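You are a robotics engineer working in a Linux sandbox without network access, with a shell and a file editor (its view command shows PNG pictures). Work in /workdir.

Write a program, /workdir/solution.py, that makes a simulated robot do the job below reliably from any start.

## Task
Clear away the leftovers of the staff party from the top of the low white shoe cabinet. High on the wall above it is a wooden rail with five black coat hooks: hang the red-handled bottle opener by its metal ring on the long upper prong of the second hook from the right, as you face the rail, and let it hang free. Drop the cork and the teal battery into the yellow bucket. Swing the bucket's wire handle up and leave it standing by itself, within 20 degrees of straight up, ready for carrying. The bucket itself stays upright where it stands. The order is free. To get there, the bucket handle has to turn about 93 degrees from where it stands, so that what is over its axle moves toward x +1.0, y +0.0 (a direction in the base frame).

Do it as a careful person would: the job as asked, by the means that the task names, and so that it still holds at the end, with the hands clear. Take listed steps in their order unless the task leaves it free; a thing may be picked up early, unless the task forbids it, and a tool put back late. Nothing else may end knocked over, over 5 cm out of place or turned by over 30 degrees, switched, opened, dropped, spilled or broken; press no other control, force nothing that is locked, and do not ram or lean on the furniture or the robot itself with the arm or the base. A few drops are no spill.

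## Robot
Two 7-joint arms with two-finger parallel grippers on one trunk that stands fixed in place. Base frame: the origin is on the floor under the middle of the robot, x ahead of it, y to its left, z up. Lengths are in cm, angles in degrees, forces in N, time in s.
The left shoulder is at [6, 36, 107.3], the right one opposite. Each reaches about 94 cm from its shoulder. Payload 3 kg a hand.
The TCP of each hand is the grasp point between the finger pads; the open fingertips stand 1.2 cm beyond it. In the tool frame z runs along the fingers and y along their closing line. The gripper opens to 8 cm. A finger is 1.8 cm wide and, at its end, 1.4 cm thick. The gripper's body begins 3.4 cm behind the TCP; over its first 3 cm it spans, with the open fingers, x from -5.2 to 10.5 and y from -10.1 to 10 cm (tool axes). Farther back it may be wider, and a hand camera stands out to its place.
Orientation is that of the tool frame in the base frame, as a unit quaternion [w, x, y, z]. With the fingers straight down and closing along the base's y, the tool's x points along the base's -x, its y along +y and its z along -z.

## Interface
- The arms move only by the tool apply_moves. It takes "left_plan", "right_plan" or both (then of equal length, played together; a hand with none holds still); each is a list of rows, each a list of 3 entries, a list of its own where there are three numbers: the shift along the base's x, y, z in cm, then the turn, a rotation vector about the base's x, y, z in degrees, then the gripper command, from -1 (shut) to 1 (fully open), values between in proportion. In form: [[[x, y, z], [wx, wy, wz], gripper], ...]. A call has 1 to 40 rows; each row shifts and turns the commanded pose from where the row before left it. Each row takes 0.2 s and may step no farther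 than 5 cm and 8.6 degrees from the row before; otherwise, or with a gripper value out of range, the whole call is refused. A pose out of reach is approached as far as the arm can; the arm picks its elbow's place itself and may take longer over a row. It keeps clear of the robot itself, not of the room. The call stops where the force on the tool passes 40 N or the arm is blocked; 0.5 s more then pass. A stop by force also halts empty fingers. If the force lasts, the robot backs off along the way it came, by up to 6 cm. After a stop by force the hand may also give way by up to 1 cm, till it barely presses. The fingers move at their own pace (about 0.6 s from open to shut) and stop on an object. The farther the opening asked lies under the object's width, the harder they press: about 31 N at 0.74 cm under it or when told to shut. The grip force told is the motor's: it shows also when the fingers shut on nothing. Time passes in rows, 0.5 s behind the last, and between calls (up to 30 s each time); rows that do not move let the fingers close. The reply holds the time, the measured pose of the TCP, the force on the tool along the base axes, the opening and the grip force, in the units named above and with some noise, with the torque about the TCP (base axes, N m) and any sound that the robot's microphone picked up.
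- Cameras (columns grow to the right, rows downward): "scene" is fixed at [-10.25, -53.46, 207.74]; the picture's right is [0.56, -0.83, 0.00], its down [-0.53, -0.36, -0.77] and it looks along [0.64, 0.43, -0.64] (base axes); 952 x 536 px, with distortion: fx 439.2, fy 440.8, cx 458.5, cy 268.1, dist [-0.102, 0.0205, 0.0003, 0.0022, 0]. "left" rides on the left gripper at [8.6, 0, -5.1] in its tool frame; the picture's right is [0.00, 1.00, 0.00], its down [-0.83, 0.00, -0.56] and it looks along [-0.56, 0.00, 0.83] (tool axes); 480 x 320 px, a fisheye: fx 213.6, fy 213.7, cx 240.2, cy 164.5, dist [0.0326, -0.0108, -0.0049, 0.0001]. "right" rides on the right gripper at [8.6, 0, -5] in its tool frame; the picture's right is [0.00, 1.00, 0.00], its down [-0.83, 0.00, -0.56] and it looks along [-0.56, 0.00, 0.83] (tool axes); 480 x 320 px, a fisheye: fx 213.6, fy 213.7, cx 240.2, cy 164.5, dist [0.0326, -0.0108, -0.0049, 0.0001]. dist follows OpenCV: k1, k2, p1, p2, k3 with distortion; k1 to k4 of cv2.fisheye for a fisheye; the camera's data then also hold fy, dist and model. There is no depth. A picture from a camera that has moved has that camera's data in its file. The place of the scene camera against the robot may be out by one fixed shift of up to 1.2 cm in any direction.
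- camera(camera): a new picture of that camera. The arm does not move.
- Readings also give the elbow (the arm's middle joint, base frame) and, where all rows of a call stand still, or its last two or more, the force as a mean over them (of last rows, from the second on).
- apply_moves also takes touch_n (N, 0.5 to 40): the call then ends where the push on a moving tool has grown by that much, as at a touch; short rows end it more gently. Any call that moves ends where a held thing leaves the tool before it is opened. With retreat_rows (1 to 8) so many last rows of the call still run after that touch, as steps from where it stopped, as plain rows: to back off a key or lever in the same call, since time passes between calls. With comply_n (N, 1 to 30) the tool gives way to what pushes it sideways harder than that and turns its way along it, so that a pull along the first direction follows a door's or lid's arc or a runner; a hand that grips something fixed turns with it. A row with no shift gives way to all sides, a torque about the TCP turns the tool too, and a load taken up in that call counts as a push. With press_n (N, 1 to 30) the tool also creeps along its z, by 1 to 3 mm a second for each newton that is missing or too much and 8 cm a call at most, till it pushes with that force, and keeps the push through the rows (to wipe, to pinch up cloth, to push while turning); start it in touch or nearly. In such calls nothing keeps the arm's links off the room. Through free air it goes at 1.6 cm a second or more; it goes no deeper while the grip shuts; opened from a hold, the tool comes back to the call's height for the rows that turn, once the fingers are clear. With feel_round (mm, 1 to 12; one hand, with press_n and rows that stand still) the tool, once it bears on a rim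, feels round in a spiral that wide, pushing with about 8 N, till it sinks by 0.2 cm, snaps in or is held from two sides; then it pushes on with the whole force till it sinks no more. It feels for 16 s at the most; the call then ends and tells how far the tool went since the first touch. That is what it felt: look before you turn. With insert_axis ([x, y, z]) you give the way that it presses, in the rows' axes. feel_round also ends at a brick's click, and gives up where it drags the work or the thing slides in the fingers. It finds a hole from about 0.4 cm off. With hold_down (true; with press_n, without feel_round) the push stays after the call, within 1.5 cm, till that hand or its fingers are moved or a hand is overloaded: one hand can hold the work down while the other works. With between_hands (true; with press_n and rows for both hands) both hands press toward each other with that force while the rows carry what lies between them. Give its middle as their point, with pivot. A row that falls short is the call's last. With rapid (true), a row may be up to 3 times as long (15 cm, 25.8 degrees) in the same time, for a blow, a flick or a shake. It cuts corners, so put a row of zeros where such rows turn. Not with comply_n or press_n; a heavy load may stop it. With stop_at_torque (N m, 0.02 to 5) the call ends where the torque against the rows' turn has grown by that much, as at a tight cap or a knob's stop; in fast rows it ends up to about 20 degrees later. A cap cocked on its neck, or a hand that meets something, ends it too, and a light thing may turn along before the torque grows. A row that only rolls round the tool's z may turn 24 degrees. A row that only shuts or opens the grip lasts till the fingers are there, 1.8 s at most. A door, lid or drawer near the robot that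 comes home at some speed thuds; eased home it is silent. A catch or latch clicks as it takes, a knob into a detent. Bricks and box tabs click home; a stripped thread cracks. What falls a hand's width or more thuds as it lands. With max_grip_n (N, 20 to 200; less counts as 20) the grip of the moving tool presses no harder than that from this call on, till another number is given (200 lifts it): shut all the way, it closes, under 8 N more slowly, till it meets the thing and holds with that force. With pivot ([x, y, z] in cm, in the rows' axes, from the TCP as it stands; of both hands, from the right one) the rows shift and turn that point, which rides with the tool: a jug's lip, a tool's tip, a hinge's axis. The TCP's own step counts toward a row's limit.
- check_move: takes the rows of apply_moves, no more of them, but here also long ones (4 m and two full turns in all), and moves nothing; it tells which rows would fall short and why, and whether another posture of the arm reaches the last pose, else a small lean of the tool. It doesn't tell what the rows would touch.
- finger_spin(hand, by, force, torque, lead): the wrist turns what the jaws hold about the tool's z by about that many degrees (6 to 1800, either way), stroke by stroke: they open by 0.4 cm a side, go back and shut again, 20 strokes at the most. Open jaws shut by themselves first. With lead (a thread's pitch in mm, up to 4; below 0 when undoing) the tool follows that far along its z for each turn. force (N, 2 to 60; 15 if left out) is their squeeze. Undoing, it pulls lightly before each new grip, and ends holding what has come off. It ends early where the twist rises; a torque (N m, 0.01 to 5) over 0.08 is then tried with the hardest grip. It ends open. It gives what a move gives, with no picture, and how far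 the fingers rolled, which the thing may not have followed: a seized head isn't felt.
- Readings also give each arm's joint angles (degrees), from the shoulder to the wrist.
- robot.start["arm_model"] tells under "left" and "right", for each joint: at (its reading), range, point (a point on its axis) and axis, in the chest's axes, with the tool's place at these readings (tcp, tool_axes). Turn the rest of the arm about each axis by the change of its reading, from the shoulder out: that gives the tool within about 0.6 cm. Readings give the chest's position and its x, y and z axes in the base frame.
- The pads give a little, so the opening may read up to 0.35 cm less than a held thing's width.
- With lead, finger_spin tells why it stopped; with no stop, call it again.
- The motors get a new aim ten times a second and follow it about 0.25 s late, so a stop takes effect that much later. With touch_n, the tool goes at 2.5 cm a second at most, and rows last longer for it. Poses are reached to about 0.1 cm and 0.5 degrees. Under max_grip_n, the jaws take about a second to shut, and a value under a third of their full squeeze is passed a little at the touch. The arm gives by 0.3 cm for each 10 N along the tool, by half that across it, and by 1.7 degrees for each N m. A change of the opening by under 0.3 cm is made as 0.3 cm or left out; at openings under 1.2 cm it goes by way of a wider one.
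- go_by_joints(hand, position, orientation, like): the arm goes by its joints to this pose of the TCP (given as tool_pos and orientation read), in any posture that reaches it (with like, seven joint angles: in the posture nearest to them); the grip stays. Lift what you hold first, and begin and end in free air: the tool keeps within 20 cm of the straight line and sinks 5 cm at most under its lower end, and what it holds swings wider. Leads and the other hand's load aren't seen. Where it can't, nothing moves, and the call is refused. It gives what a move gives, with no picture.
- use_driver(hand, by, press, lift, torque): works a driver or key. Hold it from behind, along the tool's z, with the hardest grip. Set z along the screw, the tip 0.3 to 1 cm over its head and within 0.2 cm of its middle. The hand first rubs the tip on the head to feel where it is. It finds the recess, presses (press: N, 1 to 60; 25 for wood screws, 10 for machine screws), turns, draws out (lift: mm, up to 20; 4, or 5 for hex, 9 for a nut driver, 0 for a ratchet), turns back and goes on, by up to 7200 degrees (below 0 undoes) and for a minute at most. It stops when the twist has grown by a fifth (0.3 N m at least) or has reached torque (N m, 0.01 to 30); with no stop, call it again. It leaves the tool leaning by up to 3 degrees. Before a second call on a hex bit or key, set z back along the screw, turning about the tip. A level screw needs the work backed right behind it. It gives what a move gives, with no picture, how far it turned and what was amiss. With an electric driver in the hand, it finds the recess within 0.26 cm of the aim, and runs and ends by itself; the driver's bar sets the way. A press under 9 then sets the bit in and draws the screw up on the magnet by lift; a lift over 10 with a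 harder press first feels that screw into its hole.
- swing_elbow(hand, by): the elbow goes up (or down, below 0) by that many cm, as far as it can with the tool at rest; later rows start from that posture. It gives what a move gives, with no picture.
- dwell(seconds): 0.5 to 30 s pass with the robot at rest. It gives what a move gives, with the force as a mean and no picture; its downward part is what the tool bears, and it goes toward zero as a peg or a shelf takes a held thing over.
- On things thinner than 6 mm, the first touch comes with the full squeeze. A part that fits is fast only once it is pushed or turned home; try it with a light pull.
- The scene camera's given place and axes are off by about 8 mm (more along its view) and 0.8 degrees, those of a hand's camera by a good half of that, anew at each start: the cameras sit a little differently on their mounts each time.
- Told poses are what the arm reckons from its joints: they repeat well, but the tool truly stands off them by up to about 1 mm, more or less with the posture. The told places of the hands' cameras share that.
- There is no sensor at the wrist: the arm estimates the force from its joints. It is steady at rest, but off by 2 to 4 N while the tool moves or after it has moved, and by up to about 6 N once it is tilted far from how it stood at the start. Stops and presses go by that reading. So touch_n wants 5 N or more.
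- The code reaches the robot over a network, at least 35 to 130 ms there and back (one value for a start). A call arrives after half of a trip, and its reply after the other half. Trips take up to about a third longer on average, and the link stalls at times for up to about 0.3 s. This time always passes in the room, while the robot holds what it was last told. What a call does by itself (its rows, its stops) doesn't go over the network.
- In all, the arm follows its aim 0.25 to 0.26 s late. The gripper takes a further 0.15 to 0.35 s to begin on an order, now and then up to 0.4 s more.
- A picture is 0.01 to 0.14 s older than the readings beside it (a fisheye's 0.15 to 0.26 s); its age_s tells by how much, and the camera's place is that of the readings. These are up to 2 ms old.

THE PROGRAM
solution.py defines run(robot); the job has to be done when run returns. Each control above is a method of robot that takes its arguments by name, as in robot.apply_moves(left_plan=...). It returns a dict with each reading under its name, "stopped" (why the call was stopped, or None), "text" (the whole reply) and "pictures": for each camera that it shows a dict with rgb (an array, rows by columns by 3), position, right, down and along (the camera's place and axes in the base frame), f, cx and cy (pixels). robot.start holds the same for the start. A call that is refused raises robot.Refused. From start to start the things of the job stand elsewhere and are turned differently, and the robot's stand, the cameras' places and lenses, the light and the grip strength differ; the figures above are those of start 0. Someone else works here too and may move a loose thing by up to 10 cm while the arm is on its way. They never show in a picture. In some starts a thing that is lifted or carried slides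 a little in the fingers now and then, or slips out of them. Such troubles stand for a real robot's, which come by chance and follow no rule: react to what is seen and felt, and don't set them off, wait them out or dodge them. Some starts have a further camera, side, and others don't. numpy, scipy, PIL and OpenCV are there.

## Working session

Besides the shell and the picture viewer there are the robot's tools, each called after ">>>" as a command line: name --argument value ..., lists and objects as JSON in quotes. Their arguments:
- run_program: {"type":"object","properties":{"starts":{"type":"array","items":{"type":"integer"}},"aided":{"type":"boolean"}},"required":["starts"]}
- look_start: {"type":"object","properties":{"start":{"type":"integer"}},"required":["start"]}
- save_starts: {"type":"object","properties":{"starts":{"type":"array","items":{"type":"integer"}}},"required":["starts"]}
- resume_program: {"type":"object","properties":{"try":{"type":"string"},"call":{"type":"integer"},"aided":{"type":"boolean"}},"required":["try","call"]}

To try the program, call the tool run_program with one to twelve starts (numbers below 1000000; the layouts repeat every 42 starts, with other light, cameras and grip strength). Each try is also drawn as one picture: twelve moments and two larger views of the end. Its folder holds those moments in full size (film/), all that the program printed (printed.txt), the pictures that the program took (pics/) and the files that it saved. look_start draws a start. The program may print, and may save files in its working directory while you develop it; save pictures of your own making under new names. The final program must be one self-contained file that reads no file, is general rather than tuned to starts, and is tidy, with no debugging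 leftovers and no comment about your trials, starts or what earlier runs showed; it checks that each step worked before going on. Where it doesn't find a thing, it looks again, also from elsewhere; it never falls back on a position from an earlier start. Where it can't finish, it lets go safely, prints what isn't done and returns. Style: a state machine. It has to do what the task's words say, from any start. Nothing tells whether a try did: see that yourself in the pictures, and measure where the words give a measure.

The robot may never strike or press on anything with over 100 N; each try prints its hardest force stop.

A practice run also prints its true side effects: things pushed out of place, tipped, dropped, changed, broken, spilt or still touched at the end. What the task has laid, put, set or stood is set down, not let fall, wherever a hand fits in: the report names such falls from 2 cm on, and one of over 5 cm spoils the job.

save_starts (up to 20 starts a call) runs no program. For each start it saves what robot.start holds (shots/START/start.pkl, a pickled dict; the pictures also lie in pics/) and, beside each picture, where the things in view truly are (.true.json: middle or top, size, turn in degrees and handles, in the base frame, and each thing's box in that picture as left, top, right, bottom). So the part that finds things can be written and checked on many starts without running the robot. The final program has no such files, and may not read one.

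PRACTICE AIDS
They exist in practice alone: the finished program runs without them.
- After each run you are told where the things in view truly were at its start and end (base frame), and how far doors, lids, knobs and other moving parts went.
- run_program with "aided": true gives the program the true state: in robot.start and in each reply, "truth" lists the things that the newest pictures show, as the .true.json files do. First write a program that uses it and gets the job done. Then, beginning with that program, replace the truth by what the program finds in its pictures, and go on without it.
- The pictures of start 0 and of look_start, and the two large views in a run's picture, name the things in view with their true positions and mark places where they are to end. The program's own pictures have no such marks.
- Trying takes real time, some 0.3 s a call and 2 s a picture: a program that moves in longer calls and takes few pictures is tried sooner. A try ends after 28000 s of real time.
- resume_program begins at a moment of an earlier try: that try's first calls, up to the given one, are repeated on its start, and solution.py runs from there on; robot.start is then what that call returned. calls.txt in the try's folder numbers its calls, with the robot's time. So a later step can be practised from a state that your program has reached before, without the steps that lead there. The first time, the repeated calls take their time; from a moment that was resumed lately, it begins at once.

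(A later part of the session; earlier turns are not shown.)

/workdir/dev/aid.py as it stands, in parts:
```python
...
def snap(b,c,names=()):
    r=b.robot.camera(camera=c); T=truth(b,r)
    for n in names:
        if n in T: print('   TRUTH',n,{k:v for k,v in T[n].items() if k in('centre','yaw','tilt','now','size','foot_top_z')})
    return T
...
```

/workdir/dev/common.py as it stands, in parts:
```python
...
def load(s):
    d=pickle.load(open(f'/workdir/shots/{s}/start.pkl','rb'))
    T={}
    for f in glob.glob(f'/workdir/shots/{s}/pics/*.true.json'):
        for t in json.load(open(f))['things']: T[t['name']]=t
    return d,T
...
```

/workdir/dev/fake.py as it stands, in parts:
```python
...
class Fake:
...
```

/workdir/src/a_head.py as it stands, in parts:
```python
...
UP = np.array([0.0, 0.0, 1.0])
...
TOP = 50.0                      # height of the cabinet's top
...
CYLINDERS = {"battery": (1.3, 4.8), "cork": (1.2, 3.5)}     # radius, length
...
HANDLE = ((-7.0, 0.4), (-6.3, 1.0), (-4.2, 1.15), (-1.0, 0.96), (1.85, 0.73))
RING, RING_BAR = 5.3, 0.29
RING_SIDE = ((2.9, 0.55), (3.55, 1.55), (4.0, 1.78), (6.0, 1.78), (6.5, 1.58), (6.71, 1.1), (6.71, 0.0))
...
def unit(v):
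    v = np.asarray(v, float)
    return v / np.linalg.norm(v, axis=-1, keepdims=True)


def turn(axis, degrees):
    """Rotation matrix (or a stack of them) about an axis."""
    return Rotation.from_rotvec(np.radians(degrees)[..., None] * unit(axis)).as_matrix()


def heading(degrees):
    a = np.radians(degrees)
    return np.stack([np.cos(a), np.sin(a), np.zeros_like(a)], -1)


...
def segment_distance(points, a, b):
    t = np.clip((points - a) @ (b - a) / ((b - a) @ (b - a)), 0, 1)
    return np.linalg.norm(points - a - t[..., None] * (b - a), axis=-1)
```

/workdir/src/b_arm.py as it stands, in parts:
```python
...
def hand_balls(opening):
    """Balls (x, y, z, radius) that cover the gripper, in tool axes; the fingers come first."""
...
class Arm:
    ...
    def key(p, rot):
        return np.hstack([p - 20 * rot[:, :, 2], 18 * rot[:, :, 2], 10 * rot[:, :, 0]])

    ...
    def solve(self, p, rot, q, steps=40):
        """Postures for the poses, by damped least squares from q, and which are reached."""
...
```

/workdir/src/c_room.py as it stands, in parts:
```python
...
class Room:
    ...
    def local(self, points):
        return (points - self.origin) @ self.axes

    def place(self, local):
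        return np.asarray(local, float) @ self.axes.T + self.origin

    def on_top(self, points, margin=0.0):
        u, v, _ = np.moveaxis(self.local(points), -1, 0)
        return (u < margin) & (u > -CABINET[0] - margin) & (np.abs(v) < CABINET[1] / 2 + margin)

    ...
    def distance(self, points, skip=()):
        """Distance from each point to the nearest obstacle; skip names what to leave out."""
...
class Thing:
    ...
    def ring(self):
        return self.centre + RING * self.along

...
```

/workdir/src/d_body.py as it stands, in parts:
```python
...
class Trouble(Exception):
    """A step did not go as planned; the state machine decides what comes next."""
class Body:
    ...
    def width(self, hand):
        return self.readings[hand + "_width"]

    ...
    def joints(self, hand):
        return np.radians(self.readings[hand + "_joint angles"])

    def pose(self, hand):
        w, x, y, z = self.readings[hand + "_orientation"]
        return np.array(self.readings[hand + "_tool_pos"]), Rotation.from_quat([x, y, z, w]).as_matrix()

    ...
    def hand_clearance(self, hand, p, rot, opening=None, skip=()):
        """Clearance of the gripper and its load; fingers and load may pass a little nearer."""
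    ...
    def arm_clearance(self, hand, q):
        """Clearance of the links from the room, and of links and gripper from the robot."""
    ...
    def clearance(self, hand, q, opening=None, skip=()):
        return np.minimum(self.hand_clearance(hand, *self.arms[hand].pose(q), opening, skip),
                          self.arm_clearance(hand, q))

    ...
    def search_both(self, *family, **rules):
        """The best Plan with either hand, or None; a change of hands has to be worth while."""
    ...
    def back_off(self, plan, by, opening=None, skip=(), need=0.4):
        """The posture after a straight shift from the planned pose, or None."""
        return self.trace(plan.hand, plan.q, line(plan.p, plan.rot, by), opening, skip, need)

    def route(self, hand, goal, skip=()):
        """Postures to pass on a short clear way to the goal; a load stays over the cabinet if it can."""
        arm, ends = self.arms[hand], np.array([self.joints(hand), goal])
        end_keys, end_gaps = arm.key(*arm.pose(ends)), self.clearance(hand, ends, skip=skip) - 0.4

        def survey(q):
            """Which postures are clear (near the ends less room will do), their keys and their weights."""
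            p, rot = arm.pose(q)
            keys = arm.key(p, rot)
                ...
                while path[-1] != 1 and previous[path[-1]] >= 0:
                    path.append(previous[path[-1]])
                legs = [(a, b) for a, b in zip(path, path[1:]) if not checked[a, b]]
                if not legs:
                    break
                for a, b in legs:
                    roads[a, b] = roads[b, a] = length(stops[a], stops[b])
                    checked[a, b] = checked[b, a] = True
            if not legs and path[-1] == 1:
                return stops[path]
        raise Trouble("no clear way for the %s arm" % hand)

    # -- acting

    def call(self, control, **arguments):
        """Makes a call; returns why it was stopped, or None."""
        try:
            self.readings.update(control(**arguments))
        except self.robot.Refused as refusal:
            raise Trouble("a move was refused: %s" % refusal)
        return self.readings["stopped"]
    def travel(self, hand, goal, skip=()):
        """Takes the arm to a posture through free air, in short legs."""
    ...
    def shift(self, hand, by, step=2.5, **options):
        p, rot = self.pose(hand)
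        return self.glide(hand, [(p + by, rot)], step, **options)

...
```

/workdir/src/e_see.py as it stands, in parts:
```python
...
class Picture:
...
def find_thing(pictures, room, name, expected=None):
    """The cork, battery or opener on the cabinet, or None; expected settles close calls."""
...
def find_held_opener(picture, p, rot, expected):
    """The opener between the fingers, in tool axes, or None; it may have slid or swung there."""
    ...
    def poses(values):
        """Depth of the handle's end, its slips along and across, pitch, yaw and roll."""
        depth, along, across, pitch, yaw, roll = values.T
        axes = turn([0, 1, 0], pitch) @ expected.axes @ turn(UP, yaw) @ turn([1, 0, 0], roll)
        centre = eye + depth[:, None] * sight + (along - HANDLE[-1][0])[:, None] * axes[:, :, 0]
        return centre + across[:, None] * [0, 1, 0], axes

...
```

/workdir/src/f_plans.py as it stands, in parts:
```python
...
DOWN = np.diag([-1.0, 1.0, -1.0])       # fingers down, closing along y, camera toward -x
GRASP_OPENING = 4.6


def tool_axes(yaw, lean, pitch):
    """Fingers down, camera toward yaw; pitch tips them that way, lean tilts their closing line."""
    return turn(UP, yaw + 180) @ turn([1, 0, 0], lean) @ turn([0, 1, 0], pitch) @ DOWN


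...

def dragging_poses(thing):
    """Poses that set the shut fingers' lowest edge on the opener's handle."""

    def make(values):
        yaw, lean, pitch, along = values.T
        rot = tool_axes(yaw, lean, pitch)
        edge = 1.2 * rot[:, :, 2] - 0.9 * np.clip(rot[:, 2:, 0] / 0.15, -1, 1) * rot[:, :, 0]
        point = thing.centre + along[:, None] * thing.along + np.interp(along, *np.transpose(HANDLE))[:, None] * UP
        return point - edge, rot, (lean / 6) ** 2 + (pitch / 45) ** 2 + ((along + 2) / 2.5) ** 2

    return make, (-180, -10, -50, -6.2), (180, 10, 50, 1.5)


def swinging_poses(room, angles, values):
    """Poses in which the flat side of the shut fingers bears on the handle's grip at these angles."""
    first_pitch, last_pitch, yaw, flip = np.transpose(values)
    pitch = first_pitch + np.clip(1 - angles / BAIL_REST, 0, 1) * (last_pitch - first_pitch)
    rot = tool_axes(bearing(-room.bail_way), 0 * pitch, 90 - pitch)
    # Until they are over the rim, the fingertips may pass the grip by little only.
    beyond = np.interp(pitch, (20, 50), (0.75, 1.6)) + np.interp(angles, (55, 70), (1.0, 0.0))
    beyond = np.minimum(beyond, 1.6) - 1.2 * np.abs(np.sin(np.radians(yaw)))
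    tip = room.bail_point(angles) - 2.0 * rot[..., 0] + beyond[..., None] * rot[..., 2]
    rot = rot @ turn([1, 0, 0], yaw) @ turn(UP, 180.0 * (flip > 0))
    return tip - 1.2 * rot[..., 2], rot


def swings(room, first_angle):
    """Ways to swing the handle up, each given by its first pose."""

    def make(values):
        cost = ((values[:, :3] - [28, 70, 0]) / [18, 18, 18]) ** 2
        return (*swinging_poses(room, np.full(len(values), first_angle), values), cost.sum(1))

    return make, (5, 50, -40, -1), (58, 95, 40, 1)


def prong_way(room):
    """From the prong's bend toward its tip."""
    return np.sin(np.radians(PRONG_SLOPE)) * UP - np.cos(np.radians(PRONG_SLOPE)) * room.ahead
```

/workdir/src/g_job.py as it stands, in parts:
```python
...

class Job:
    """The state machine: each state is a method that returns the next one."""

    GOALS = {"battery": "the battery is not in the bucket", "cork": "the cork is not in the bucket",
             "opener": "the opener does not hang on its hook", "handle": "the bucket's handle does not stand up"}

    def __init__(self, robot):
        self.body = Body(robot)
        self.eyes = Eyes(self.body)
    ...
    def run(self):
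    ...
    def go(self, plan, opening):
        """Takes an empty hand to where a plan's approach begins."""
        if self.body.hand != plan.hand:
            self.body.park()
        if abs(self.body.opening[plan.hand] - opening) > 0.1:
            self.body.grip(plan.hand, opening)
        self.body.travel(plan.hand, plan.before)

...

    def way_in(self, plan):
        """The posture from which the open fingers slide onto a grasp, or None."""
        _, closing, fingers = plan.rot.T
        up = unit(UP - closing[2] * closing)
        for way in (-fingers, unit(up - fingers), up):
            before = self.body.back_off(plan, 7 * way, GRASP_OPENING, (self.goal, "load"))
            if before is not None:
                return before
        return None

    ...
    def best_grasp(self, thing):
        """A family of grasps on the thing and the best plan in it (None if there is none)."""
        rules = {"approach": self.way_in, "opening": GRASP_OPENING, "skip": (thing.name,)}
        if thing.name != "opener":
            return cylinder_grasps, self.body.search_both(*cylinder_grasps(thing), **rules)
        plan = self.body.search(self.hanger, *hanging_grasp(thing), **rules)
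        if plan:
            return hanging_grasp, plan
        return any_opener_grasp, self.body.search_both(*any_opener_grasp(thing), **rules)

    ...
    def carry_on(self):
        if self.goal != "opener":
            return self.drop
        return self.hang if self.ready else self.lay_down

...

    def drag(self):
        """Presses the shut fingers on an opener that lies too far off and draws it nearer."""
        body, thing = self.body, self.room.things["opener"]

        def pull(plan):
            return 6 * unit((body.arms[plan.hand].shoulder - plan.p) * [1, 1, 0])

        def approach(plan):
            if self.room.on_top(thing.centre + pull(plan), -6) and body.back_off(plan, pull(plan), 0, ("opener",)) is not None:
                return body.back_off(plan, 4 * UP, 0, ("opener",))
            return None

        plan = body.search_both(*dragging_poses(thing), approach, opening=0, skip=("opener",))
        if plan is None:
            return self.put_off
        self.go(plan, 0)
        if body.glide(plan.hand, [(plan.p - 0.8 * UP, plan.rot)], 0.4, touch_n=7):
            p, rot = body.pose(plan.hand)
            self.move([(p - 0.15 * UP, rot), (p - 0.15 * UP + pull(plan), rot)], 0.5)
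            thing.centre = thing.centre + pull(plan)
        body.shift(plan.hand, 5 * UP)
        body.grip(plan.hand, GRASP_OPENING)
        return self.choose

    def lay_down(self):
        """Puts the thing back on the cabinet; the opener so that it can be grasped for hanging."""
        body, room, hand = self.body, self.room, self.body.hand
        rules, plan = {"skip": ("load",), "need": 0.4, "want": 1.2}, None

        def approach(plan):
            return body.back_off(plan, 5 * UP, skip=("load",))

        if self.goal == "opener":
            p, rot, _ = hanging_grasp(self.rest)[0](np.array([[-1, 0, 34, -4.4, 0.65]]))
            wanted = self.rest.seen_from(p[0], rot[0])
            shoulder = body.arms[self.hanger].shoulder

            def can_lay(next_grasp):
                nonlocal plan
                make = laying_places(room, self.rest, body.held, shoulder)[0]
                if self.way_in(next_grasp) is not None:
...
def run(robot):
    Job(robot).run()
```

```bash
cd /workdir && cat > dev/ed.py <<'E'
def sub(path,old,new):
    s=open(path).read(); assert s.count(old)==1,(path,old[:50],s.count(old)); open(path,'w').write(s.replace(old,new))
def subdef(path,start,end,new):
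    s=open(path).read(); assert s.count(start)==1,(start,s.count(start)); i=s.index(start); j=s.index(end,i+1); open(path,'w').write(s[:i]+new+s[j:])
E
python3 - <<'E'
import sys; sys.path.insert(0,'dev')
from ed import *
subdef('src/f_plans.py','def dragging_poses','def swinging_poses','''def dragging_poses(thing):
    """Poses that set the lower one of the open fingers into the opener's ring, and a way to pull."""
    balls = hand_balls(8)
    butt, ferrule = (thing.centre + along * thing.along for along, _ in (HANDLE[1], HANDLE[-1]))

    def make(values):
        yaw, lean, pitch, veer = values.T
        rot = tool_axes(yaw, lean, pitch)
        finger = 0.6 * rot[:, :, 2] - 4.7 * np.sign(rot[:, 2:, 1]) * rot[:, :, 1]
        height = TOP + 0.3 + np.abs(rot[:, 2]) @ [0.9, 0.7, 0.6]
        p = (thing.ring() - 0.25 * thing.along) * [1, 1, 0] + height[:, None] * UP - finger
        gap = segment_distance(p[:, None] + balls[:, :3] @ rot.transpose(0, 2, 1), butt, ferrule) - balls[:, 3]
        cost = ((np.abs(lean) - 5) / 3) ** 2 + (pitch / 50) ** 2 + (veer / 35) ** 2
        return p, rot, cost + 20 * np.maximum(0, 2 - gap.min(1))

    return make, (-180, -10, -30, -50), (180, 10, 48, 50)


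def raking_poses(room, thing, held, shoulder):
    """Poses that set the side of the held opener's ring beside a cylinder, and a way to push."""
    radius, length = CYLINDERS[thing.name]

    def make(values):
        way, skew, dip, roll, side, along = values.T
        side, normal = np.sign(side), heading(way + skew)
        axes = turn(UP, way + skew - 90 * side) @ turn([0, 1, 0], dip) @ turn([1, 0, 0], roll)
        extent = radius + np.abs(normal @ thing.along) * (length / 2 - radius / 2) + RING_BAR
        bar = thing.centre * [1, 1, 0] + (TOP + 1.1) * UP - extent[:, None] * normal - RAKE_GAP * heading(way)
        centre = bar - along[:, None] * axes[:, :, 0] - (side * RING_SIDE[3][1])[:, None] * axes[:, :, 1]
        rot = axes @ held.axes.T
        end = thing.centre + RAKE_STROKE * heading(way)
        gain = np.linalg.norm(thing.centre - shoulder) - np.linalg.norm(end - shoulder, axis=1)
        cost = 8 - 2 * gain + (skew / 15) ** 2 + (dip / 40) ** 2 + ((along - 5.2) / 0.7) ** 2
        stuck = (room.distance(end, ("cabinet", thing.name)) < radius + 0.3) | (gain < 0.5)
        return centre - rot @ held.centre, rot, cost + 100 * stuck

    return make, (-180, -30, -5, -40, -1, 4.8), (180, 30, 40, 40, 1, 6.1)


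''')
sub('src/f_plans.py','GRASP_OPENING = 4.6\n','GRASP_OPENING = 4.6\nRAKE_GAP, RAKE_STROKE = 1.8, 5.0        # how far from a thing a push begins, and how far it takes it\n')
subdef('src/g_job.py','    def drag(self)','    def lay_down','''    def drag(self):
        """Hooks a finger into the ring of an opener that cannot be grasped and draws it off the wall."""
        body, thing = self.body, self.room.things["opener"]
        rules = {"opening": 8, "skip": ("opener",), "need": 0.5}

        def pull(plan):
            return -11 * heading(self.room.yaw + plan.values[-1])

        def approach(plan):
            if not self.room.on_top(thing.ring() + pull(plan), -8) or body.back_off(plan, pull(plan), **rules) is None:
                return None
            return body.back_off(plan, 4 * UP, **rules)

        plan = body.search_both(*dragging_poses(thing), approach, want=1.0, **rules)
        if plan is None:
            return self.put_off
        self.go(plan, 8)
        body.glide(plan.hand, [(plan.p - 0.6 * UP, plan.rot)], 0.3, touch_n=6)
        p, rot = body.pose(plan.hand)
        if p[2] < plan.p[2] + 0.1:
            body.glide(plan.hand, [(p + pull(plan), rot)], 0.5, touch_n=15)
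            thing.centre = thing.centre + pull(plan) / 2
        body.shift(plan.hand, 5 * UP, 1.0)
        return self.choose

    def rake(self):
        """Pushes a cork or battery that is out of reach nearer, with the ring of the held opener."""
        body, room, hand = self.body, self.room, self.body.hand

        def look(name):
            """Updates the places of the thing and the opener; tells whether they were as expected."""
            picture, thing, held = self.eyes.snap(hand), room.things[name], body.held
            room.things[name] = find_thing([picture], room, name, thing) or thing
            body.held = find_held_opener(picture, *body.pose(hand), held) or held
            return (np.linalg.norm(room.things[name].centre - thing.centre) < 0.5
                    and np.linalg.norm(body.held.ring() - held.ring()) < 0.5)

        def push(plan):
            return (RAKE_GAP + RAKE_STROKE) * heading(plan.values[0])

        for name in set(CYLINDERS) & set(self.open) & set(room.things):
            def approach(plan):
                if plan.cost > 50 or body.back_off(plan, push(plan), skip=(name,)) is None:
                    return None
                return body.back_off(plan, 6 * UP, skip=(name,))

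            for _ in range(20):
                grasp = self.best_grasp(room.things[name])[1]
                if grasp and grasp.cost < EASY:
                    break
                plan = body.search(hand, *raking_poses(room, room.things[name], body.held, body.arms[hand].shoulder),
                                   approach, skip=(name,), need=0.45, want=1.0)
                if plan is None:
                    break
                body.travel(hand, plan.before)
                if look(name):
                    body.glide(hand, [(plan.p, plan.rot)], 0.5, touch_n=7)
                    body.shift(hand, push(plan), 0.4, touch_n=8)
                    body.shift(hand, 6 * UP - 0.2 * push(plan), 1.0)
                    look(name)
        return self.hang

''')
sub('src/g_job.py','return self.hang if self.ready else self.lay_down','return self.rake if self.ready else self.lay_down')
sub('src/g_job.py','"skip": (thing.name,)}','"skip": (thing.name, "load")}')
sub('src/g_job.py','GRASP_OPENING, (self.goal, "load"))','GRASP_OPENING, (name or self.goal, "load"))')
sub('src/g_job.py','def way_in(self, plan):','def way_in(self, plan, name=None):')
sub('src/g_job.py','rules = {"approach": self.way_in, "opening"','rules = {"approach": lambda plan: self.way_in(plan, thing.name), "opening"')
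sub('src/g_job.py','class Job:','EASY = 5.0      # the cost up to which a grasp leaves room for errors\n\n\nclass Job:')
E
cat > dev/sim.py <<'E'
# kinematic run of the whole state machine with true perception
import sys,time,copy; sys.path.insert(0,'dev')
from fake import *
src=''.join(open(f).read() for f in sorted(glob.glob('src/*.py')))+open('dev/aid.py').read()
def simulate(s,verbose=False,tweak=None):
    ns={}; exec(src,ns); g=type('G',(),ns); UP=ns['UP']; rb=Fake(s,ns); d,T=load(s); true=ns['truth_room'](T); log=[]
    W=dict(true.things); W['opener']=ns['resting']('opener',False,[*T['bottle opener']['centre'][:2],T['bottle opener']['yaw']])
    if tweak: tweak(ns,true,W)
    for n in('cork','battery'):
        if n not in W: W[n]=ns['resting'](n,True,true.place([-20,-33,0]))
    tips=true.place([[-8,-13.9+13.9*(i-1),170] for i in range(5)])
    class Pic: pass
    def develop(self,hand,data):
        p=Pic(); P,R=self.body.pose(hand); p.position=P+R@[8.6,0,-5]; return p
    ns['Eyes'].develop=develop
    ns['find_bucket']=lambda pics:true.bucket.copy()
    ns['find_cabinet']=lambda pics,b,known=None:ns['Room'](*true.origin[:2],true.yaw)
    ns['find_thing']=lambda pics,room,name,e=None:copy.deepcopy(W.get(name))
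    ns['shows_in_bucket']=lambda p,r,n:n not in W
    ns['shows_on_hook']=lambda p,r,t:'opener' not in W
    ns['find_held_opener']=lambda pic,p,R,e:e
    ns['prong_tips']=lambda p,r:tips
    ns['find_bail']=lambda p,r,ways,angles:(ns['bearing'](-true.ahead),93 if len(angles)==1 else 0)
    B=ns['Body']; grip0=B.grip; glide0=B.glide; s0=B.search; job=ns['Job'](rb); state=[None]; last={}
    def search(self,hand,make,*a,**k):
        pl=s0(self,hand,make,*a,**k); n=make.__qualname__.split('.')[0]; last[n]=pl or last.get(n)
        if k.get('count')!=1 and (n!='Eyes' or pl is None or pl.cost>8):
            log.append('%s:%s'%(n[:5]+hand[0].upper(),'%.1f'%pl.cost if pl else '-'))
            if verbose: print('   ',n,hand,pl and ('%.1f'%pl.cost,pl.values.round(1).tolist(),np.degrees(pl.q).round().tolist()))
        return pl
    def grip(self,hand,o):
        grip0(self,hand,o)
        if o==0 and state[0]=='grasp': W.pop(job.goal); self.opening[hand]=2.2; grip0(self,hand,2.2)
        if state[0]=='lay_down': W[job.goal]=ns['resting'](job.goal,False,[*job.room.things[job.goal].centre[:2],ns['bearing'](job.room.things[job.goal].along)])
        return self.width(hand)
    def glide(self,hand,poses,step=2.5,**o):
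        p0,R0=self.pose(hand)
        if o.get('touch_n')==5.5: glide0(self,hand,[((2*p0+poses[0][0])/3,R0)],step); return 'touch'
        if o.get('touch_n')==6: poses=[(poses[0][0]+(0.3 if state[0]=='drag' else 0.6)*UP,R0)]
        r=glide0(self,hand,poses,step,**o); by=self.pose(hand)[0]-p0
        if state[0]=='drag' and o.get('touch_n')==15:
            t=W['opener']; ring=t.ring(); tail=t.centre-4*t.along
            for k in range(20): ring=ring+by/20; tail=ring+9.3*ns['unit'](tail-ring)
            a=ns['unit'](ring-tail); W['opener']=ns['resting']('opener',False,[*(ring-5.3*a)[:2],ns['bearing'](a)])
        if state[0]=='rake' and o.get('touch_n')==8:
            n=min((n for n in W),key=lambda n:np.linalg.norm(W[n].centre-p0)); W[n].centre=W[n].centre+5*ns['unit'](by); log.append(str(true.local(W[n].centre)[:2].round(1)))
        return r
    B.search,B.grip,B.glide=search,grip,glide
    for k in 'locate find_hook reach grasp put_off drag rake lay_down drop swing hang recover let_go'.split():
        def wrap(f,k=k):
            def w(self):
                state[0]=k
                if k in('put_off','drag','lay_down','recover','let_go'): log.append(k.upper())
                if verbose: print(k,self.goal)
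                try: return f(self)
                except ns['Trouble'] as t: log.append('!%s!'%t); raise
                finally: state[0]=None
            w.__name__=k; return w
        setattr(ns['Job'],k,wrap(getattr(ns['Job'],k)))
    ns['print']=lambda *a:None
    t=time.time(); job.run()
    print(s,'OPEN %s'%job.open if job.open else 'ok','%.0fs'%(time.time()-t),' '.join(log)[:700],flush=True)
if __name__=='__main__':
    for s in sys.argv[1:]:
        if s!='v': simulate(int(s),'v' in sys.argv)
E
export OMP_NUM_THREADS=1 OPENBLAS_NUM_THREADS=1; (python3 dev/sim.py 4 5 6 7 12 > /tmp/a.txt 2>&1 &  python3 dev/sim.py 36 40 16 20 25 37 > /tmp/b.txt 2>&1; wait); cat /tmp/a.txt /tmp/b.txt
```

```text
4 ok 68s cylinR:- cylinL:- PUT_OFF cylinR:1.1 droppR:1.7 openeR:- openeR:- openeL:- DRAG draggR:1.1 openeR:- openeR:3.4 openeL:- LAY_DOWN layinR:3.2 !no clear way for the right arm! RECOVER LAY_DOWN layinR:3.2 openeR:3.5 cylinR:- rakinR:8.4 !no clear way for the right arm! RECOVER cylinR:- rakinR:8.3 [-3.5 -8.4] cylinR:- rakinR:6.1 [ -4.  -13.4] cylinR:4.6 threaR:1.3 !no clear way for the right arm! RECOVER cylinR:4.5 threaR:1.3 !no clear way for the right arm! RECOVER cylinR:4.3 threaR:1.3 !no clear way for the right arm! RECOVER LAY_DOWN layinR:3.3 !no clear way for the right arm! RECOVER LAY_DOWN layinR:3.3 !no clear way for the right arm! RECOVER LET_GO cylinR:4.3 cylinL:- droppR:2.0 swingR:0.4
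5 ok 31s cylinR:0.4 droppR:0.7 cylinR:1.0 droppR:0.6 openeR:- openeR:- openeL:- DRAG draggR:1.9 openeR:- openeR:4.1 openeL:- LAY_DOWN layinR:3.2 openeR:3.5 threaR:1.4 swingR:0.9
6 ok 39s cylinR:- cylinL:0.4 droppL:0.8 cylinL:1.0 droppL:0.7 openeL:- openeL:8.4 openeR:- LAY_DOWN layinL:- layinL:2.0 openeL:- openeL:3.5 openeR:- LAY_DOWN layinL:3.3 openeL:3.5 threaL:1.4 swingL:3.4 swingR:-
7 ok 36s cylinR:0.1 droppR:0.7 cylinR:1.0 droppR:0.7 openeR:- openeR:- openeL:- DRAG draggR:1.3 openeR:- openeR:3.4 openeL:- LAY_DOWN layinR:3.2 openeR:3.5 threaR:1.3 swingR:0.9
12 ok 54s cylinR:0.1 droppR:1.8 cylinR:3.1 cylinL:- droppR:2.1 !no clear way for the right arm! RECOVER droppR:2.1 openeR:- openeR:- openeL:- DRAG draggR:1.2 openeR:- openeR:4.2 openeL:- LAY_DOWN layinR:3.1 openeR:3.5 threaR:1.3 swingR:0.7
36 OPEN ['battery'] 72s cylinR:- cylinL:- PUT_OFF cylinR:1.1 droppR:1.9 openeR:- openeR:6.2 openeL:- LAY_DOWN layinR:3.1 !no clear way for the right arm! RECOVER !no clear way for the right arm! RECOVER !no clear way for the right arm! RECOVER !no clear way for the right arm! RECOVER !no clear way for the right arm! RECOVER openeR:3.5 cylinR:- rakinR:- threaR:1.3 cylinR:- cylinL:- PUT_OFF cylinR:- cylinL:- PUT_OFF cylinR:- cylinL:- PUT_OFF cylinR:- cylinL:- PUT_OFF swingR:0.3
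40 ok 26s cylinL:0.6 droppL:0.7 cylinL:- cylinR:- PUT_OFF openeL:4.4 cylinL:- rakinL:4.6 [ -6.3 -21.1] cylinL:4.1 threaL:1.5 cylinL:4.4 cylinR:- droppL:0.8 swingL:0.9
16 ok 34s EyesL:- cylinR:0.1 droppR:0.7 cylinR:1.0 droppR:0.6 openeR:- openeR:- openeL:- DRAG draggR:1.4 openeR:- openeR:3.4 openeL:- LAY_DOWN layinR:2.7 openeR:3.6 threaR:1.6 swingR:0.9
20 ok 43s cylinR:0.1 droppR:1.1 cylinR:0.9 droppR:0.9 openeR:- openeR:- openeL:- DRAG draggR:- draggL:- PUT_OFF openeR:- openeR:- openeL:- DRAG draggR:- draggL:- PUT_OFF openeR:- openeR:- openeL:- DRAG draggR:- draggL:- PUT_OFF openeR:- openeR:- openeL:- DRAG draggR:- draggL:- PUT_OFF openeR:- openeR:- openeL:- DRAG draggR:- draggL:- PUT_OFF openeR:- openeR:- openeL:- DRAG draggR:3.4 draggL:- openeR:- openeR:4.0 openeL:- LAY_DOWN layinR:3.4 openeR:3.6 threaR:1.4 swingR:0.6
25 ok 38s cylinR:0.2 droppR:1.9 cylinR:1.5 droppR:1.9 openeR:- openeR:- openeL:- DRAG draggR:1.7 openeR:- openeR:4.5 openeL:- LAY_DOWN layinR:3.3 openeR:3.5 threaR:1.2 swingR:0.6
37 ok 30s cylinR:0.1 droppR:0.6 cylinR:1.1 droppR:0.7 openeR:- openeR:- openeL:- DRAG draggR:10.2 draggL:- openeR:- openeR:4.7 openeL:- LAY_DOWN layinR:3.2 openeR:3.6 threaR:1.4 swingR:1.0
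```

```bash
cd /workdir && export OMP_NUM_THREADS=1 OPENBLAS_NUM_THREADS=1; cp src/d_body.py /tmp/d_body.py; python3 - <<'E'
import sys; sys.path.insert(0,'dev')
from ed import *
sub('src/d_body.py','''            if not legs and path[-1] == 1:
''','''            import sys; sys.stdout.write(str(('RT',scatter,len(stops),_,len(legs),path,int(np.isfinite(roads[0][checked[0]]).sum()),int(checked[0].sum()),int(np.isfinite(roads[1][checked[1]]).sum()),int(checked[1].sum()),end_gaps.round(1)))+'\\n')
            if not legs and path[-1] == 1:
''')
E
python3 dev/sim.py 4 v | cut -c1-160 | grep -E "RT|!" | head -50; cp /tmp/d_body.py src/d_body.py
```

```text
('RT', 0.3, 95, 105, 0, [0, np.int32(34), np.int32(24), np.int32(1)], 8, 57, 48, 57, array([1.3, 4.7]))
('RT', 0.3, 138, 12, 0, [0, np.int32(3), np.int32(24), np.int32(1)], 5, 11, 2, 11, array([3.7, 3.8]))
('RT', 0.3, 66, 149, 1, [0, np.int32(35), np.int32(23), np.int32(1)], 6, 33, 26, 33, array([1.7, 4.4]))
('RT', 0.6, 60, 63, 0, [0, np.int32(51), np.int32(53), np.int32(1)], 6, 22, 15, 22, array([1.7, 4.4]))
('RT', 0.3, 125, 109, 0, [0, np.int32(115), np.int32(45), np.int32(1)], 21, 70, 7, 70, array([5. , 4.4]))
('RT', 0.3, 202, 21, 0, [0, np.int32(44), np.int32(99), np.int32(1)], 2, 20, 4, 11, array([4.8, 4.8]))
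('RT', 0.3, 42, 80, 0, [0], 36, 41, 1, 41, array([0.5, 1.3]))
('RT', 0.6, 30, 29, 0, [0], 25, 29, 0, 29, array([0.5, 1.3]))
('RT', 1.0, 17, 30, 0, [0], 10, 16, 1, 16, array([0.5, 1.3]))
('RT', 0.3, 79, 2, 0, [0, np.int32(44), np.int32(1)], 2, 2, 2, 2, array([0.5, 0. ]))
('RT', 0.3, 45, 86, 0, [0], 11, 14, 1, 44, array([3.8, 0.4]))
('RT', 0.6, 37, 36, 0, [0], 10, 11, 0, 36, array([3.8, 0.4]))
('RT', 1.0, 31, 30, 0, [0], 4, 5, 0, 30, array([3.8, 0.4]))
('RT', 0.3, 93, 9, 0, [0, np.int32(21), np.int32(65), np.int32(1)], 6, 6, 1, 9, array([3.8, 0.3]))
('RT', 0.3, 29, 1, 0, [0, np.int32(1)], 1, 1, 1, 1, array([1.7, 0.5]))
('RT', 0.3, 33, 62, 0, [0], 1, 32, 12, 32, array([1.5, 3.8]))
('RT', 0.6, 28, 52, 0, [0], 1, 27, 8, 25, array([1.5, 3.8]))
('RT', 1.0, 23, 22, 0, [0], 0, 22, 5, 21, array([1.5, 3.8]))
('RT', 0.3, 26, 88, 0, [0], 3, 25, 5, 25, array([1.5, 3.8]))
('RT', 0.6, 29, 28, 0, [0], 0, 28, 2, 23, array([1.5, 3.8]))
('RT', 1.0, 25, 24, 0, [0], 0, 24, 10, 23, array([1.5, 3.8]))
('RT', 0.3, 32, 60, 0, [0], 1, 31, 13, 31, array([1.5, 3.8]))
('RT', 0.6, 28, 52, 0, [0], 1, 27, 4, 27, array([1.5, 3.8]))
('RT', 1.0, 24, 23, 0, [0], 0, 23, 4, 22, array([1.5, 3.8]))
('RT', 0.3, 11, 10, 0, [0], 0, 10, 3, 5, array([1.5, 3.1]))
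('RT', 0.6, 29, 100, 0, [0], 3, 28, 3, 11, array([1.5, 3.1]))
('RT', 1.0, 25, 24, 0, [0], 0, 24, 5, 12, array([1.5, 3.1]))
('RT', 0.3, 19, 48, 0, [0], 2, 18, 4, 8, array([1.5, 3.2]))
('RT', 0.6, 22, 40, 0, [0], 1, 21, 2, 13, array([1.5, 3.2]))
('RT', 1.0, 14, 13, 0, [0], 0, 13, 2, 11, array([1.5, 3.2]))
('RT', 0.3, 202, 40, 0, [0, np.int32(173), np.int32(1)], 24, 40, 11, 40, array([5.2, 6.7]))
('RT', 0.3, 104, 149, 1, [0, np.int32(78), np.int32(92), np.int32(1)], 15, 54, 36, 53, array([6.7, 7.1]))
('RT', 0.6, 85, 27, 0, [0, np.int32(61), np.int32(1)], 12, 22, 9, 22, array([6.7, 7.1]))
('RT', 0.3, 202, 3, 0, [0, np.int32(22), np.int32(188), np.int32(1)], 2, 2, 1, 3, array([7.1, 4. ]))
('RT', 0.3, 202, 14, 0, [0, np.int32(85), np.int32(1)], 8, 14, 6, 14, array([4. , 4.4]))
('RT', 0.3, 143, 3, 0, [0, np.int32(90), np.int32(1)], 2, 3, 2, 3, array([4.4, 2.8]))
('RT', 0.3, 95, 149, 1, [0, np.int32(24), np.int32(39), np.int32(67), np.int32(1)], 2, 52, 47, 52, array([2.8, 4.6]))
('RT', 0.6, 77, 80, 0, [0, np.int32(71), np.int32(45), np.int32(5), np.int32(1)], 2, 29, 24, 29, array([2.8, 4.6]))
('RT', 0.3, 190, 15, 0, [0, np.int32(176), np.int32(1)], 10, 15, 5, 15, array([4.8, 0. ]))
('RT', 0.3, 145, 4, 0, [0, np.int32(72), np.int32(1)], 2, 4, 2, 4, array([3.7, 5. ]))
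('RT', 0.3, 71, 149, 1, [0, np.int32(56), np.int32(39), np.int32(1)], 33, 45, 7, 45, array([5. , 1.3]))
('RT', 0.6, 59, 149, 1, [0, np.int32(40), np.int32(28), np.int32(15), np.int32(1)], 19, 40, 6, 40, array([5. , 1.3]))
('RT', 1.0, 37, 102, 0, [0], 18, 36, 2, 36, array([5. , 1.3]))
4 ok 50s cylinR:- cylinL:- PUT_OFF cylinR:1.1 droppR:1.7 openeR:- openeR:- openeL:- DRAG draggR:1.1 openeR:- openeR:3.4 openeL:- LAY_DOWN layinR:3.2 !no clear w
```

```bash
cd /workdir && export OMP_NUM_THREADS=1 OPENBLAS_NUM_THREADS=1; python3 - <<'E'
import sys; sys.path.insert(0,'dev')
from ed import *
subdef('src/d_body.py','    def route(','    # -- acting','''    def waypoints(self, arm, ends, scatter):
        """Postures that withdraw from either end toward the shoulder, and others between those."""
        random, near = self.random, np.repeat(ends, 30, 0)
        p, rot = arm.pose(near)
        inward = unit(arm.shoulder - p) * random.uniform(0, 1, (60, 3)) * random.uniform(8, 50, (60, 1))
        near = arm.solve(p + inward, rot, near, 12)[0]
        share, homeward, spread = random.uniform(0, 1, (3, 600, 1))
        between = share * random.choice(near[:30], 600) + (1 - share) * random.choice(near[30:], 600)
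        between += homeward ** 2 * (arm.home - between) * [0, 1, 1, 1, 1, 1, 0]
        between[:, 3] += random.uniform(0, 0.6, 600)
        between += scatter * spread * random.normal(size=between.shape)
        return np.clip(np.vstack([near, between]), arm.low + 0.02, arm.high - 0.02)

    def route(self, hand, goal, skip=()):
        """Postures to pass on a short clear way to the goal; a load stays over the cabinet if it can."""
        arm, ends = self.arms[hand], np.array([self.joints(hand), goal])
        end_keys, end_gaps = arm.key(*arm.pose(ends)), self.clearance(hand, ends, skip=skip) - 0.35

        def survey(q):
            """Which postures are clear (near the ends less room will do), their keys and their weights."""
            p, rot = arm.pose(q)
            keys = arm.key(p, rot)
            need = (end_gaps + margin / 40 * np.linalg.norm(keys[:, None] - end_keys, axis=2)).min(1)
            astray = ~self.room.on_top(p, -4) & (self.held is not None)
            clear = self.clearance(hand, q, skip=skip) > np.minimum(need, margin)
            return clear, np.hstack([keys, 8 * q]), 1 + 1.5 * astray

        def length(a, b):
            clear, keys, weights = survey(np.linspace(a, b, 2 + int(np.abs(b - a).max() / 0.045)))
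            return np.linalg.norm(np.diff(keys, axis=0), axis=1) @ weights[1:] + 8 if clear.all() else np.inf

        for margin, scatter in ((4.0, 0.25), (3.0, 0.5), (2.0, 0.3), (1.5, 0.9)):
            if self.held is None and np.isfinite(length(*ends)):
                return ends
            # A road map, whose roads are checked only once a shortest way leads along them.
            stops = self.waypoints(arm, ends, scatter)
            stops = np.vstack([ends, stops[survey(stops)[0]][:150]])
            _, keys, weights = survey(stops)
            roads = np.linalg.norm(keys[:, None] - keys, axis=2)
            roads = roads * (1 + roads / 150) * (weights[:, None] + weights) / 2 + 8
            checked = np.zeros(roads.shape, bool)
            for _ in range(150):
                previous, path = dijkstra(roads, indices=1, return_predecessors=True)[1], [0]
                while previous[path[-1]] >= 0:
                    path.append(previous[path[-1]])
                legs = [(a, b) for a, b in zip(path, path[1:]) if not checked[a, b]]
                if not legs:
                    break
                for a, b in legs:
                    roads[a, b] = roads[b, a] = length(stops[a], stops[b])
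                    checked[a, b] = checked[b, a] = True
            if not legs and path[-1] == 1:
                return stops[path]
        raise Trouble("no clear way for the %s arm" % hand)

''')
sub('src/f_plans.py','yaw, lean, pitch, veer = values.T','yaw, lean, pitch, veer, pull = values.T')
sub('src/f_plans.py','''        return p, rot, cost + 20 * np.maximum(0, 2 - gap.min(1))

    return make, (-180, -10, -30, -50), (180, 10, 48, 50)''','''        end = thing.ring() - pull[:, None] * heading(room.yaw + veer)
        return p, rot, cost + 20 * np.maximum(0, 2 - gap.min(1)) + (12 - pull) / 2 + 100 * ~room.on_top(end, -7)

    return make, (-180, -10, -30, -50, 4), (180, 10, 48, 50, 12)''')
sub('src/f_plans.py','def dragging_poses(thing):','def dragging_poses(room, thing):')
sub('src/g_job.py','dragging_poses(thing)','dragging_poses(self.room, thing)')
sub('src/g_job.py','return -11 * heading(self.room.yaw + plan.values[-1])','return -plan.values[-1] * heading(self.room.yaw + plan.values[-2])')
sub('src/g_job.py','if not self.room.on_top(thing.ring() + pull(plan), -8) or body.back_off','if plan.cost > 50 or body.back_off')
E
cp src/d_body.py /tmp/d_body.py; python3 - <<'E'
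import sys; sys.path.insert(0,'dev')
from ed import *
sub('src/d_body.py','''            if not legs and path[-1] == 1:
''','''            import sys; sys.stdout.write(str(('RT',scatter,len(stops),_,len(legs),len(path),int(np.isfinite(roads[0][checked[0]]).sum()),int(checked[0].sum()),int(np.isfinite(roads[1][checked[1]]).sum()),int(checked[1].sum()),end_gaps.round(1)))+'\\n')
            if not legs and path[-1] == 1:
''')
E
python3 dev/sim.py 4 v | cut -c1-460 | grep -E "RT|!|ok" | head -40; cp /tmp/d_body.py src/d_body.py
```

```text
('RT', 0.25, 98, 149, 1, 4, 2, 70, 67, 70, array([1.3, 4.8]))
('RT', 0.5, 127, 10, 0, 3, 1, 10, 9, 10, array([1.3, 4.8]))
('RT', 0.25, 152, 2, 0, 3, 1, 2, 1, 2, array([4.9, 3.4]))
('RT', 0.25, 152, 15, 0, 3, 8, 15, 7, 15, array([3.4, 3.9]))
('RT', 0.25, 152, 2, 0, 3, 1, 2, 1, 2, array([3.9, 5.2]))
('RT', 0.25, 152, 20, 0, 3, 1, 20, 18, 20, array([1.7, 4.4]))
find_hook opener
('RT', 0.25, 152, 149, 2, 3, 88, 101, 0, 150, array([4.9, 4.8]))
('RT', 0.5, 152, 17, 0, 5, 7, 11, 1, 16, array([4.9, 4.8]))
('RT', 0.25, 152, 8, 0, 4, 1, 8, 2, 2, array([4.7, 4.8]))
('RT', 0.25, 21, 20, 0, 1, 17, 18, 0, 20, array([1. , 1.3]))
('RT', 0.5, 46, 39, 0, 3, 17, 20, 2, 22, array([1. , 1.3]))
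('RT', 0.25, 136, 149, 1, 4, 1, 79, 76, 79, array([1.3, 4.9]))
('RT', 0.5, 137, 149, 1, 4, 2, 60, 57, 60, array([1.3, 4.9]))
('RT', 0.3, 152, 11, 0, 3, 8, 11, 7, 11, array([1.3, 4.9]))
('RT', 0.25, 152, 9, 0, 4, 2, 4, 5, 8, array([2.8, 0.1]))
('RT', 0.25, 93, 1, 0, 2, 1, 1, 1, 1, array([1.8, 0.3]))
('RT', 0.25, 62, 61, 0, 1, 0, 61, 5, 35, array([1.6, 3.8]))
('RT', 0.5, 152, 149, 2, 5, 3, 53, 9, 51, array([1.6, 3.8]))
('RT', 0.3, 152, 12, 0, 5, 1, 2, 2, 11, array([1.6, 3.8]))
('RT', 0.25, 152, 20, 0, 5, 1, 17, 2, 20, array([5.3, 4.5]))
('RT', 0.25, 152, 2, 0, 3, 1, 2, 1, 2, array([4.3, 2.2]))
('RT', 0.25, 152, 38, 0, 4, 1, 28, 23, 28, array([2.2, 4. ]))
('RT', 0.25, 152, 6, 0, 3, 4, 6, 2, 6, array([5. , 0.1]))
('RT', 0.25, 152, 149, 2, 3, 59, 63, 3, 63, array([5. , 1.3]))
('RT', 0.5, 152, 149, 1, 4, 42, 46, 4, 48, array([5. , 1.3]))
('RT', 0.3, 152, 70, 0, 3, 13, 14, 9, 30, array([5. , 1.3]))
4 ok 43s cylinR:- cylinL:- PUT_OFF cylinR:1.1 droppR:1.8 openeR:- openeR:- openeL:- DRAG draggR:1.1 openeR:- openeR:3.4 openeL:- LAY_DOWN layinR:3.2 openeR:3.5 cylinR:- rakinR:8.6 [-4.4 -8.6] cylinR:- rakinR:5.5 [ -4.9 -13.6] cylinR:2.8 threaR:1.2 cylinR:2.6 cylinL:- droppR:1.9 swingR:0.5
```

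```bash
cd /workdir && export OMP_NUM_THREADS=1 OPENBLAS_NUM_THREADS=1; cp src/d_body.py /tmp/d_body.py; python3 - <<'E'
import sys; sys.path.insert(0,'dev')
from ed import *
sub('src/d_body.py','''            if not legs and path[-1] == 1:
''','''            if legs or path[-1] != 1:
                import sys; w=lambda *a: sys.stdout.write('RT '+' '.join(map(str,a))+'\\n')
                e=int(np.isfinite(roads[0][checked[0]]).sum()>np.isfinite(roads[1][checked[1]]).sum())
                w(margin,e,np.degrees(ends).round().tolist(),'pose',self.room.local(arm.pose(ends[e])[0]).round(), 'near ok',survey(self.waypoints(arm,ends,scatter)[30*e:30*e+30])[0].sum())
                for k in np.argsort(np.linalg.norm(keys-keys[e],axis=1))[1:3]:
                    q=np.linspace(ends[e],stops[k],9); w('  ',np.degrees(stops[k]).round(),'hand',self.hand_clearance(hand,*arm.pose(q)).round(1),'arm',self.arm_clearance(hand,q).round(1))
            if not legs and path[-1] == 1:
''')
E
python3 dev/sim.py 4 v | cut -c1-260 | grep -E "RT|!" | head -30; cp /tmp/d_body.py src/d_body.py
```

```text
RT 4.0 0 [[0.0, -6.0, 0.0, 90.0, -0.0, 95.0, 0.0], [60.0, 21.0, -10.0, 116.0, -7.0, 48.0, 31.0]] pose [[-22. -46. 131.]] near ok 0
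RT    [ 0. -8.  0. 95. -0. 93.  0.] hand [4.9 4.9 4.9 4.9 4.9 4.9 4.9 4.9 4.9] arm [1.7 1.7 1.7 1.7 1.7 1.7 1.7 1.7 1.7]
RT    [  0. -12.   0.  98.  -0.  94.   0.] hand [4.9 4.9 4.9 4.9 4.9 4.9 4.9 4.9 4.9] arm [1.7 1.7 1.7 1.7 1.7 1.7 1.7 1.7 1.7]
RT 4.0 1 [[55.0, 73.0, -23.0, 87.0, 31.0, -4.0, -100.0], [0.0, -6.0, -0.0, 90.0, -0.0, 95.0, -0.0]] pose [[-22. -46. 131.]] near ok 3
RT    [  0. -10.  -0.  97.  -0.  93.  -0.] hand [4.9 4.9 4.9 4.9 4.9 4.9 4.9 4.9 4.9] arm [1.7 1.7 1.7 1.7 1.7 1.7 1.7 1.7 1.7]
RT    [ 52.  -4. -17.  95.  12.  84. -90.] hand [ 4.9  8.9 13.6 14.1 13.9 14.6 16.1 17.9 20.7] arm [1.7 1.7 1.8 2.1 2.4 2.8 3.2 3.8 4.4]
RT 4.0 1 [[0.0, -6.0, -0.0, 90.0, -0.0, 95.0, -0.0], [19.0, 66.0, 4.0, 91.0, -9.0, 23.0, 2.0]] pose [[-15. -21.  60.]] near ok 1
RT    [18. 65.  4. 94. -9. 21.  2.] hand [5.4 5.4 5.4 5.4 5.4 5.4 5.4 5.4 5.5] arm [2. 2. 2. 2. 2. 2. 2. 2. 2.]
RT    [ 0. -7. -0. 95. -0. 92. -0.] hand [5.4 4.8 2.3 1.1 1.3 3.1 6.5 7.4 4.9] arm [2.  1.9 1.9 1.7 1.7 1.7 1.7 1.7 1.7]
RT 3.0 0 [[0.0, -6.0, -0.0, 90.0, -0.0, 95.0, -0.0], [19.0, 66.0, 4.0, 91.0, -9.0, 23.0, 2.0]] pose [[-22. -46. 131.]] near ok 2
RT    [ 0. -6. -0. 92. -0. 94. -0.] hand [4.9 4.9 4.9 4.9 4.9 4.9 4.9 4.9 4.9] arm [1.7 1.7 1.7 1.7 1.7 1.7 1.7 1.7 1.7]
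RT    [  0. -12.  -0. 100.  -0.  92.  -0.] hand [4.9 4.9 4.9 4.9 4.9 4.9 4.9 4.9 4.9] arm [1.7 1.7 1.7 1.7 1.7 1.7 1.7 1.7 1.7]
RT 2.0 1 [[0.0, -6.0, -0.0, 90.0, -0.0, 95.0, -0.0], [19.0, 66.0, 4.0, 91.0, -9.0, 23.0, 2.0]] pose [[-15. -21.  60.]] near ok 16
RT    [ 19.  61.   3. 100.  -9.  18.   3.] hand [5.4 5.5 5.6 5.7 5.9 6.  6.2 6.4 6.7] arm [2. 2. 2. 2. 2. 2. 2. 2. 2.]
RT    [17. 58.  4. 98. -9. 23.  1.] hand [5.4 5.9 6.4 7.  7.5 8.1 8.6 9.  9. ] arm [2. 2. 2. 2. 2. 2. 2. 2. 2.]
RT 4.0 0 [[19.0, 66.0, 4.0, 91.0, -9.0, 23.0, 2.0], [56.0, 62.0, -14.0, 64.0, 23.0, 32.0, -171.0]] pose [[-15. -21.  60.]] near ok 2
RT    [17. 63.  4. 96. -9. 21.  1.] hand [7.3 7.4 7.5 7.7 7.8 7.9 8.  8.2 8.3] arm [2. 2. 2. 2. 2. 2. 2. 2. 2.]
RT    [ 45.  43. -19. 126.  10.  19. -90.] hand [ 7.3  8.   9.  10.  10.9 12.2 13.6 14.8 16.4] arm [2.  2.2 2.3 2.5 2.7 3.  3.2 3.5 3.7]
RT 4.0 1 [[61.0, 58.0, -20.0, 63.0, 14.0, 35.0, -175.0], [82.0, -10.0, -17.0, 86.0, -80.0, 62.0, 74.0]] pose [[-35.  -2. 158.]] near ok 0
RT    [ 87.  -6. -16. 108. -60.  58.  37.] hand [25.3 25.9 26.9 28.5 30.5 32.4 31.2 29.7 28.2] arm [ 5.   1.8 -0.3 -0.7  0.   2.2  5.1  6.   4.7]
RT    [ 74.  -8. -16. 115. -80.  57.  63.] hand [25.3 24.6 24.4 24.8 25.8 27.3 29.1 29.4 29.1] arm [5.  2.6 1.3 1.5 3.1 5.6 5.7 5.9 6. ]
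RT 4.0 1 [[59.0, 37.0, -12.0, 84.0, -31.0, 33.0, -110.0], [0.0, -6.0, -0.0, 90.0, -0.0, 95.0, -0.0]] pose [[-22. -46. 131.]] near ok 4
RT    [ 0. -8. -0. 94. -0. 95. -0.] hand [4.9 4.9 4.9 4.9 4.9 4.9 4.9 4.9 4.9] arm [1.7 1.7 1.7 1.7 1.7 1.7 1.7 1.7 1.7]
RT    [  0. -10.  -0.  98.  -0.  92.  -0.] hand [4.9 4.9 4.9 4.9 4.9 4.9 4.9 4.9 4.9] arm [1.7 1.7 1.7 1.7 1.7 1.7 1.7 1.7 1.7]
RT 3.0 1 [[59.0, 37.0, -12.0, 84.0, -31.0, 33.0, -110.0], [0.0, -6.0, -0.0, 90.0, -0.0, 95.0, -0.0]] pose [[-22. -46. 131.]] near ok 2
RT    [ 0. -7. -0. 93. -0. 94. -0.] hand [4.9 4.9 4.9 4.9 4.9 4.9 4.9 4.9 4.9] arm [1.7 1.7 1.7 1.7 1.7 1.7 1.7 1.7 1.7]
RT    [-20.  -9.  19.  94.  16.  92. -14.] hand [4.9 5.3 5.7 6.2 6.7 7.2 7.7 8.3 8.9] arm [1.7 1.7 1.7 1.7 1.8 1.8 1.9 2.  2.1]
```

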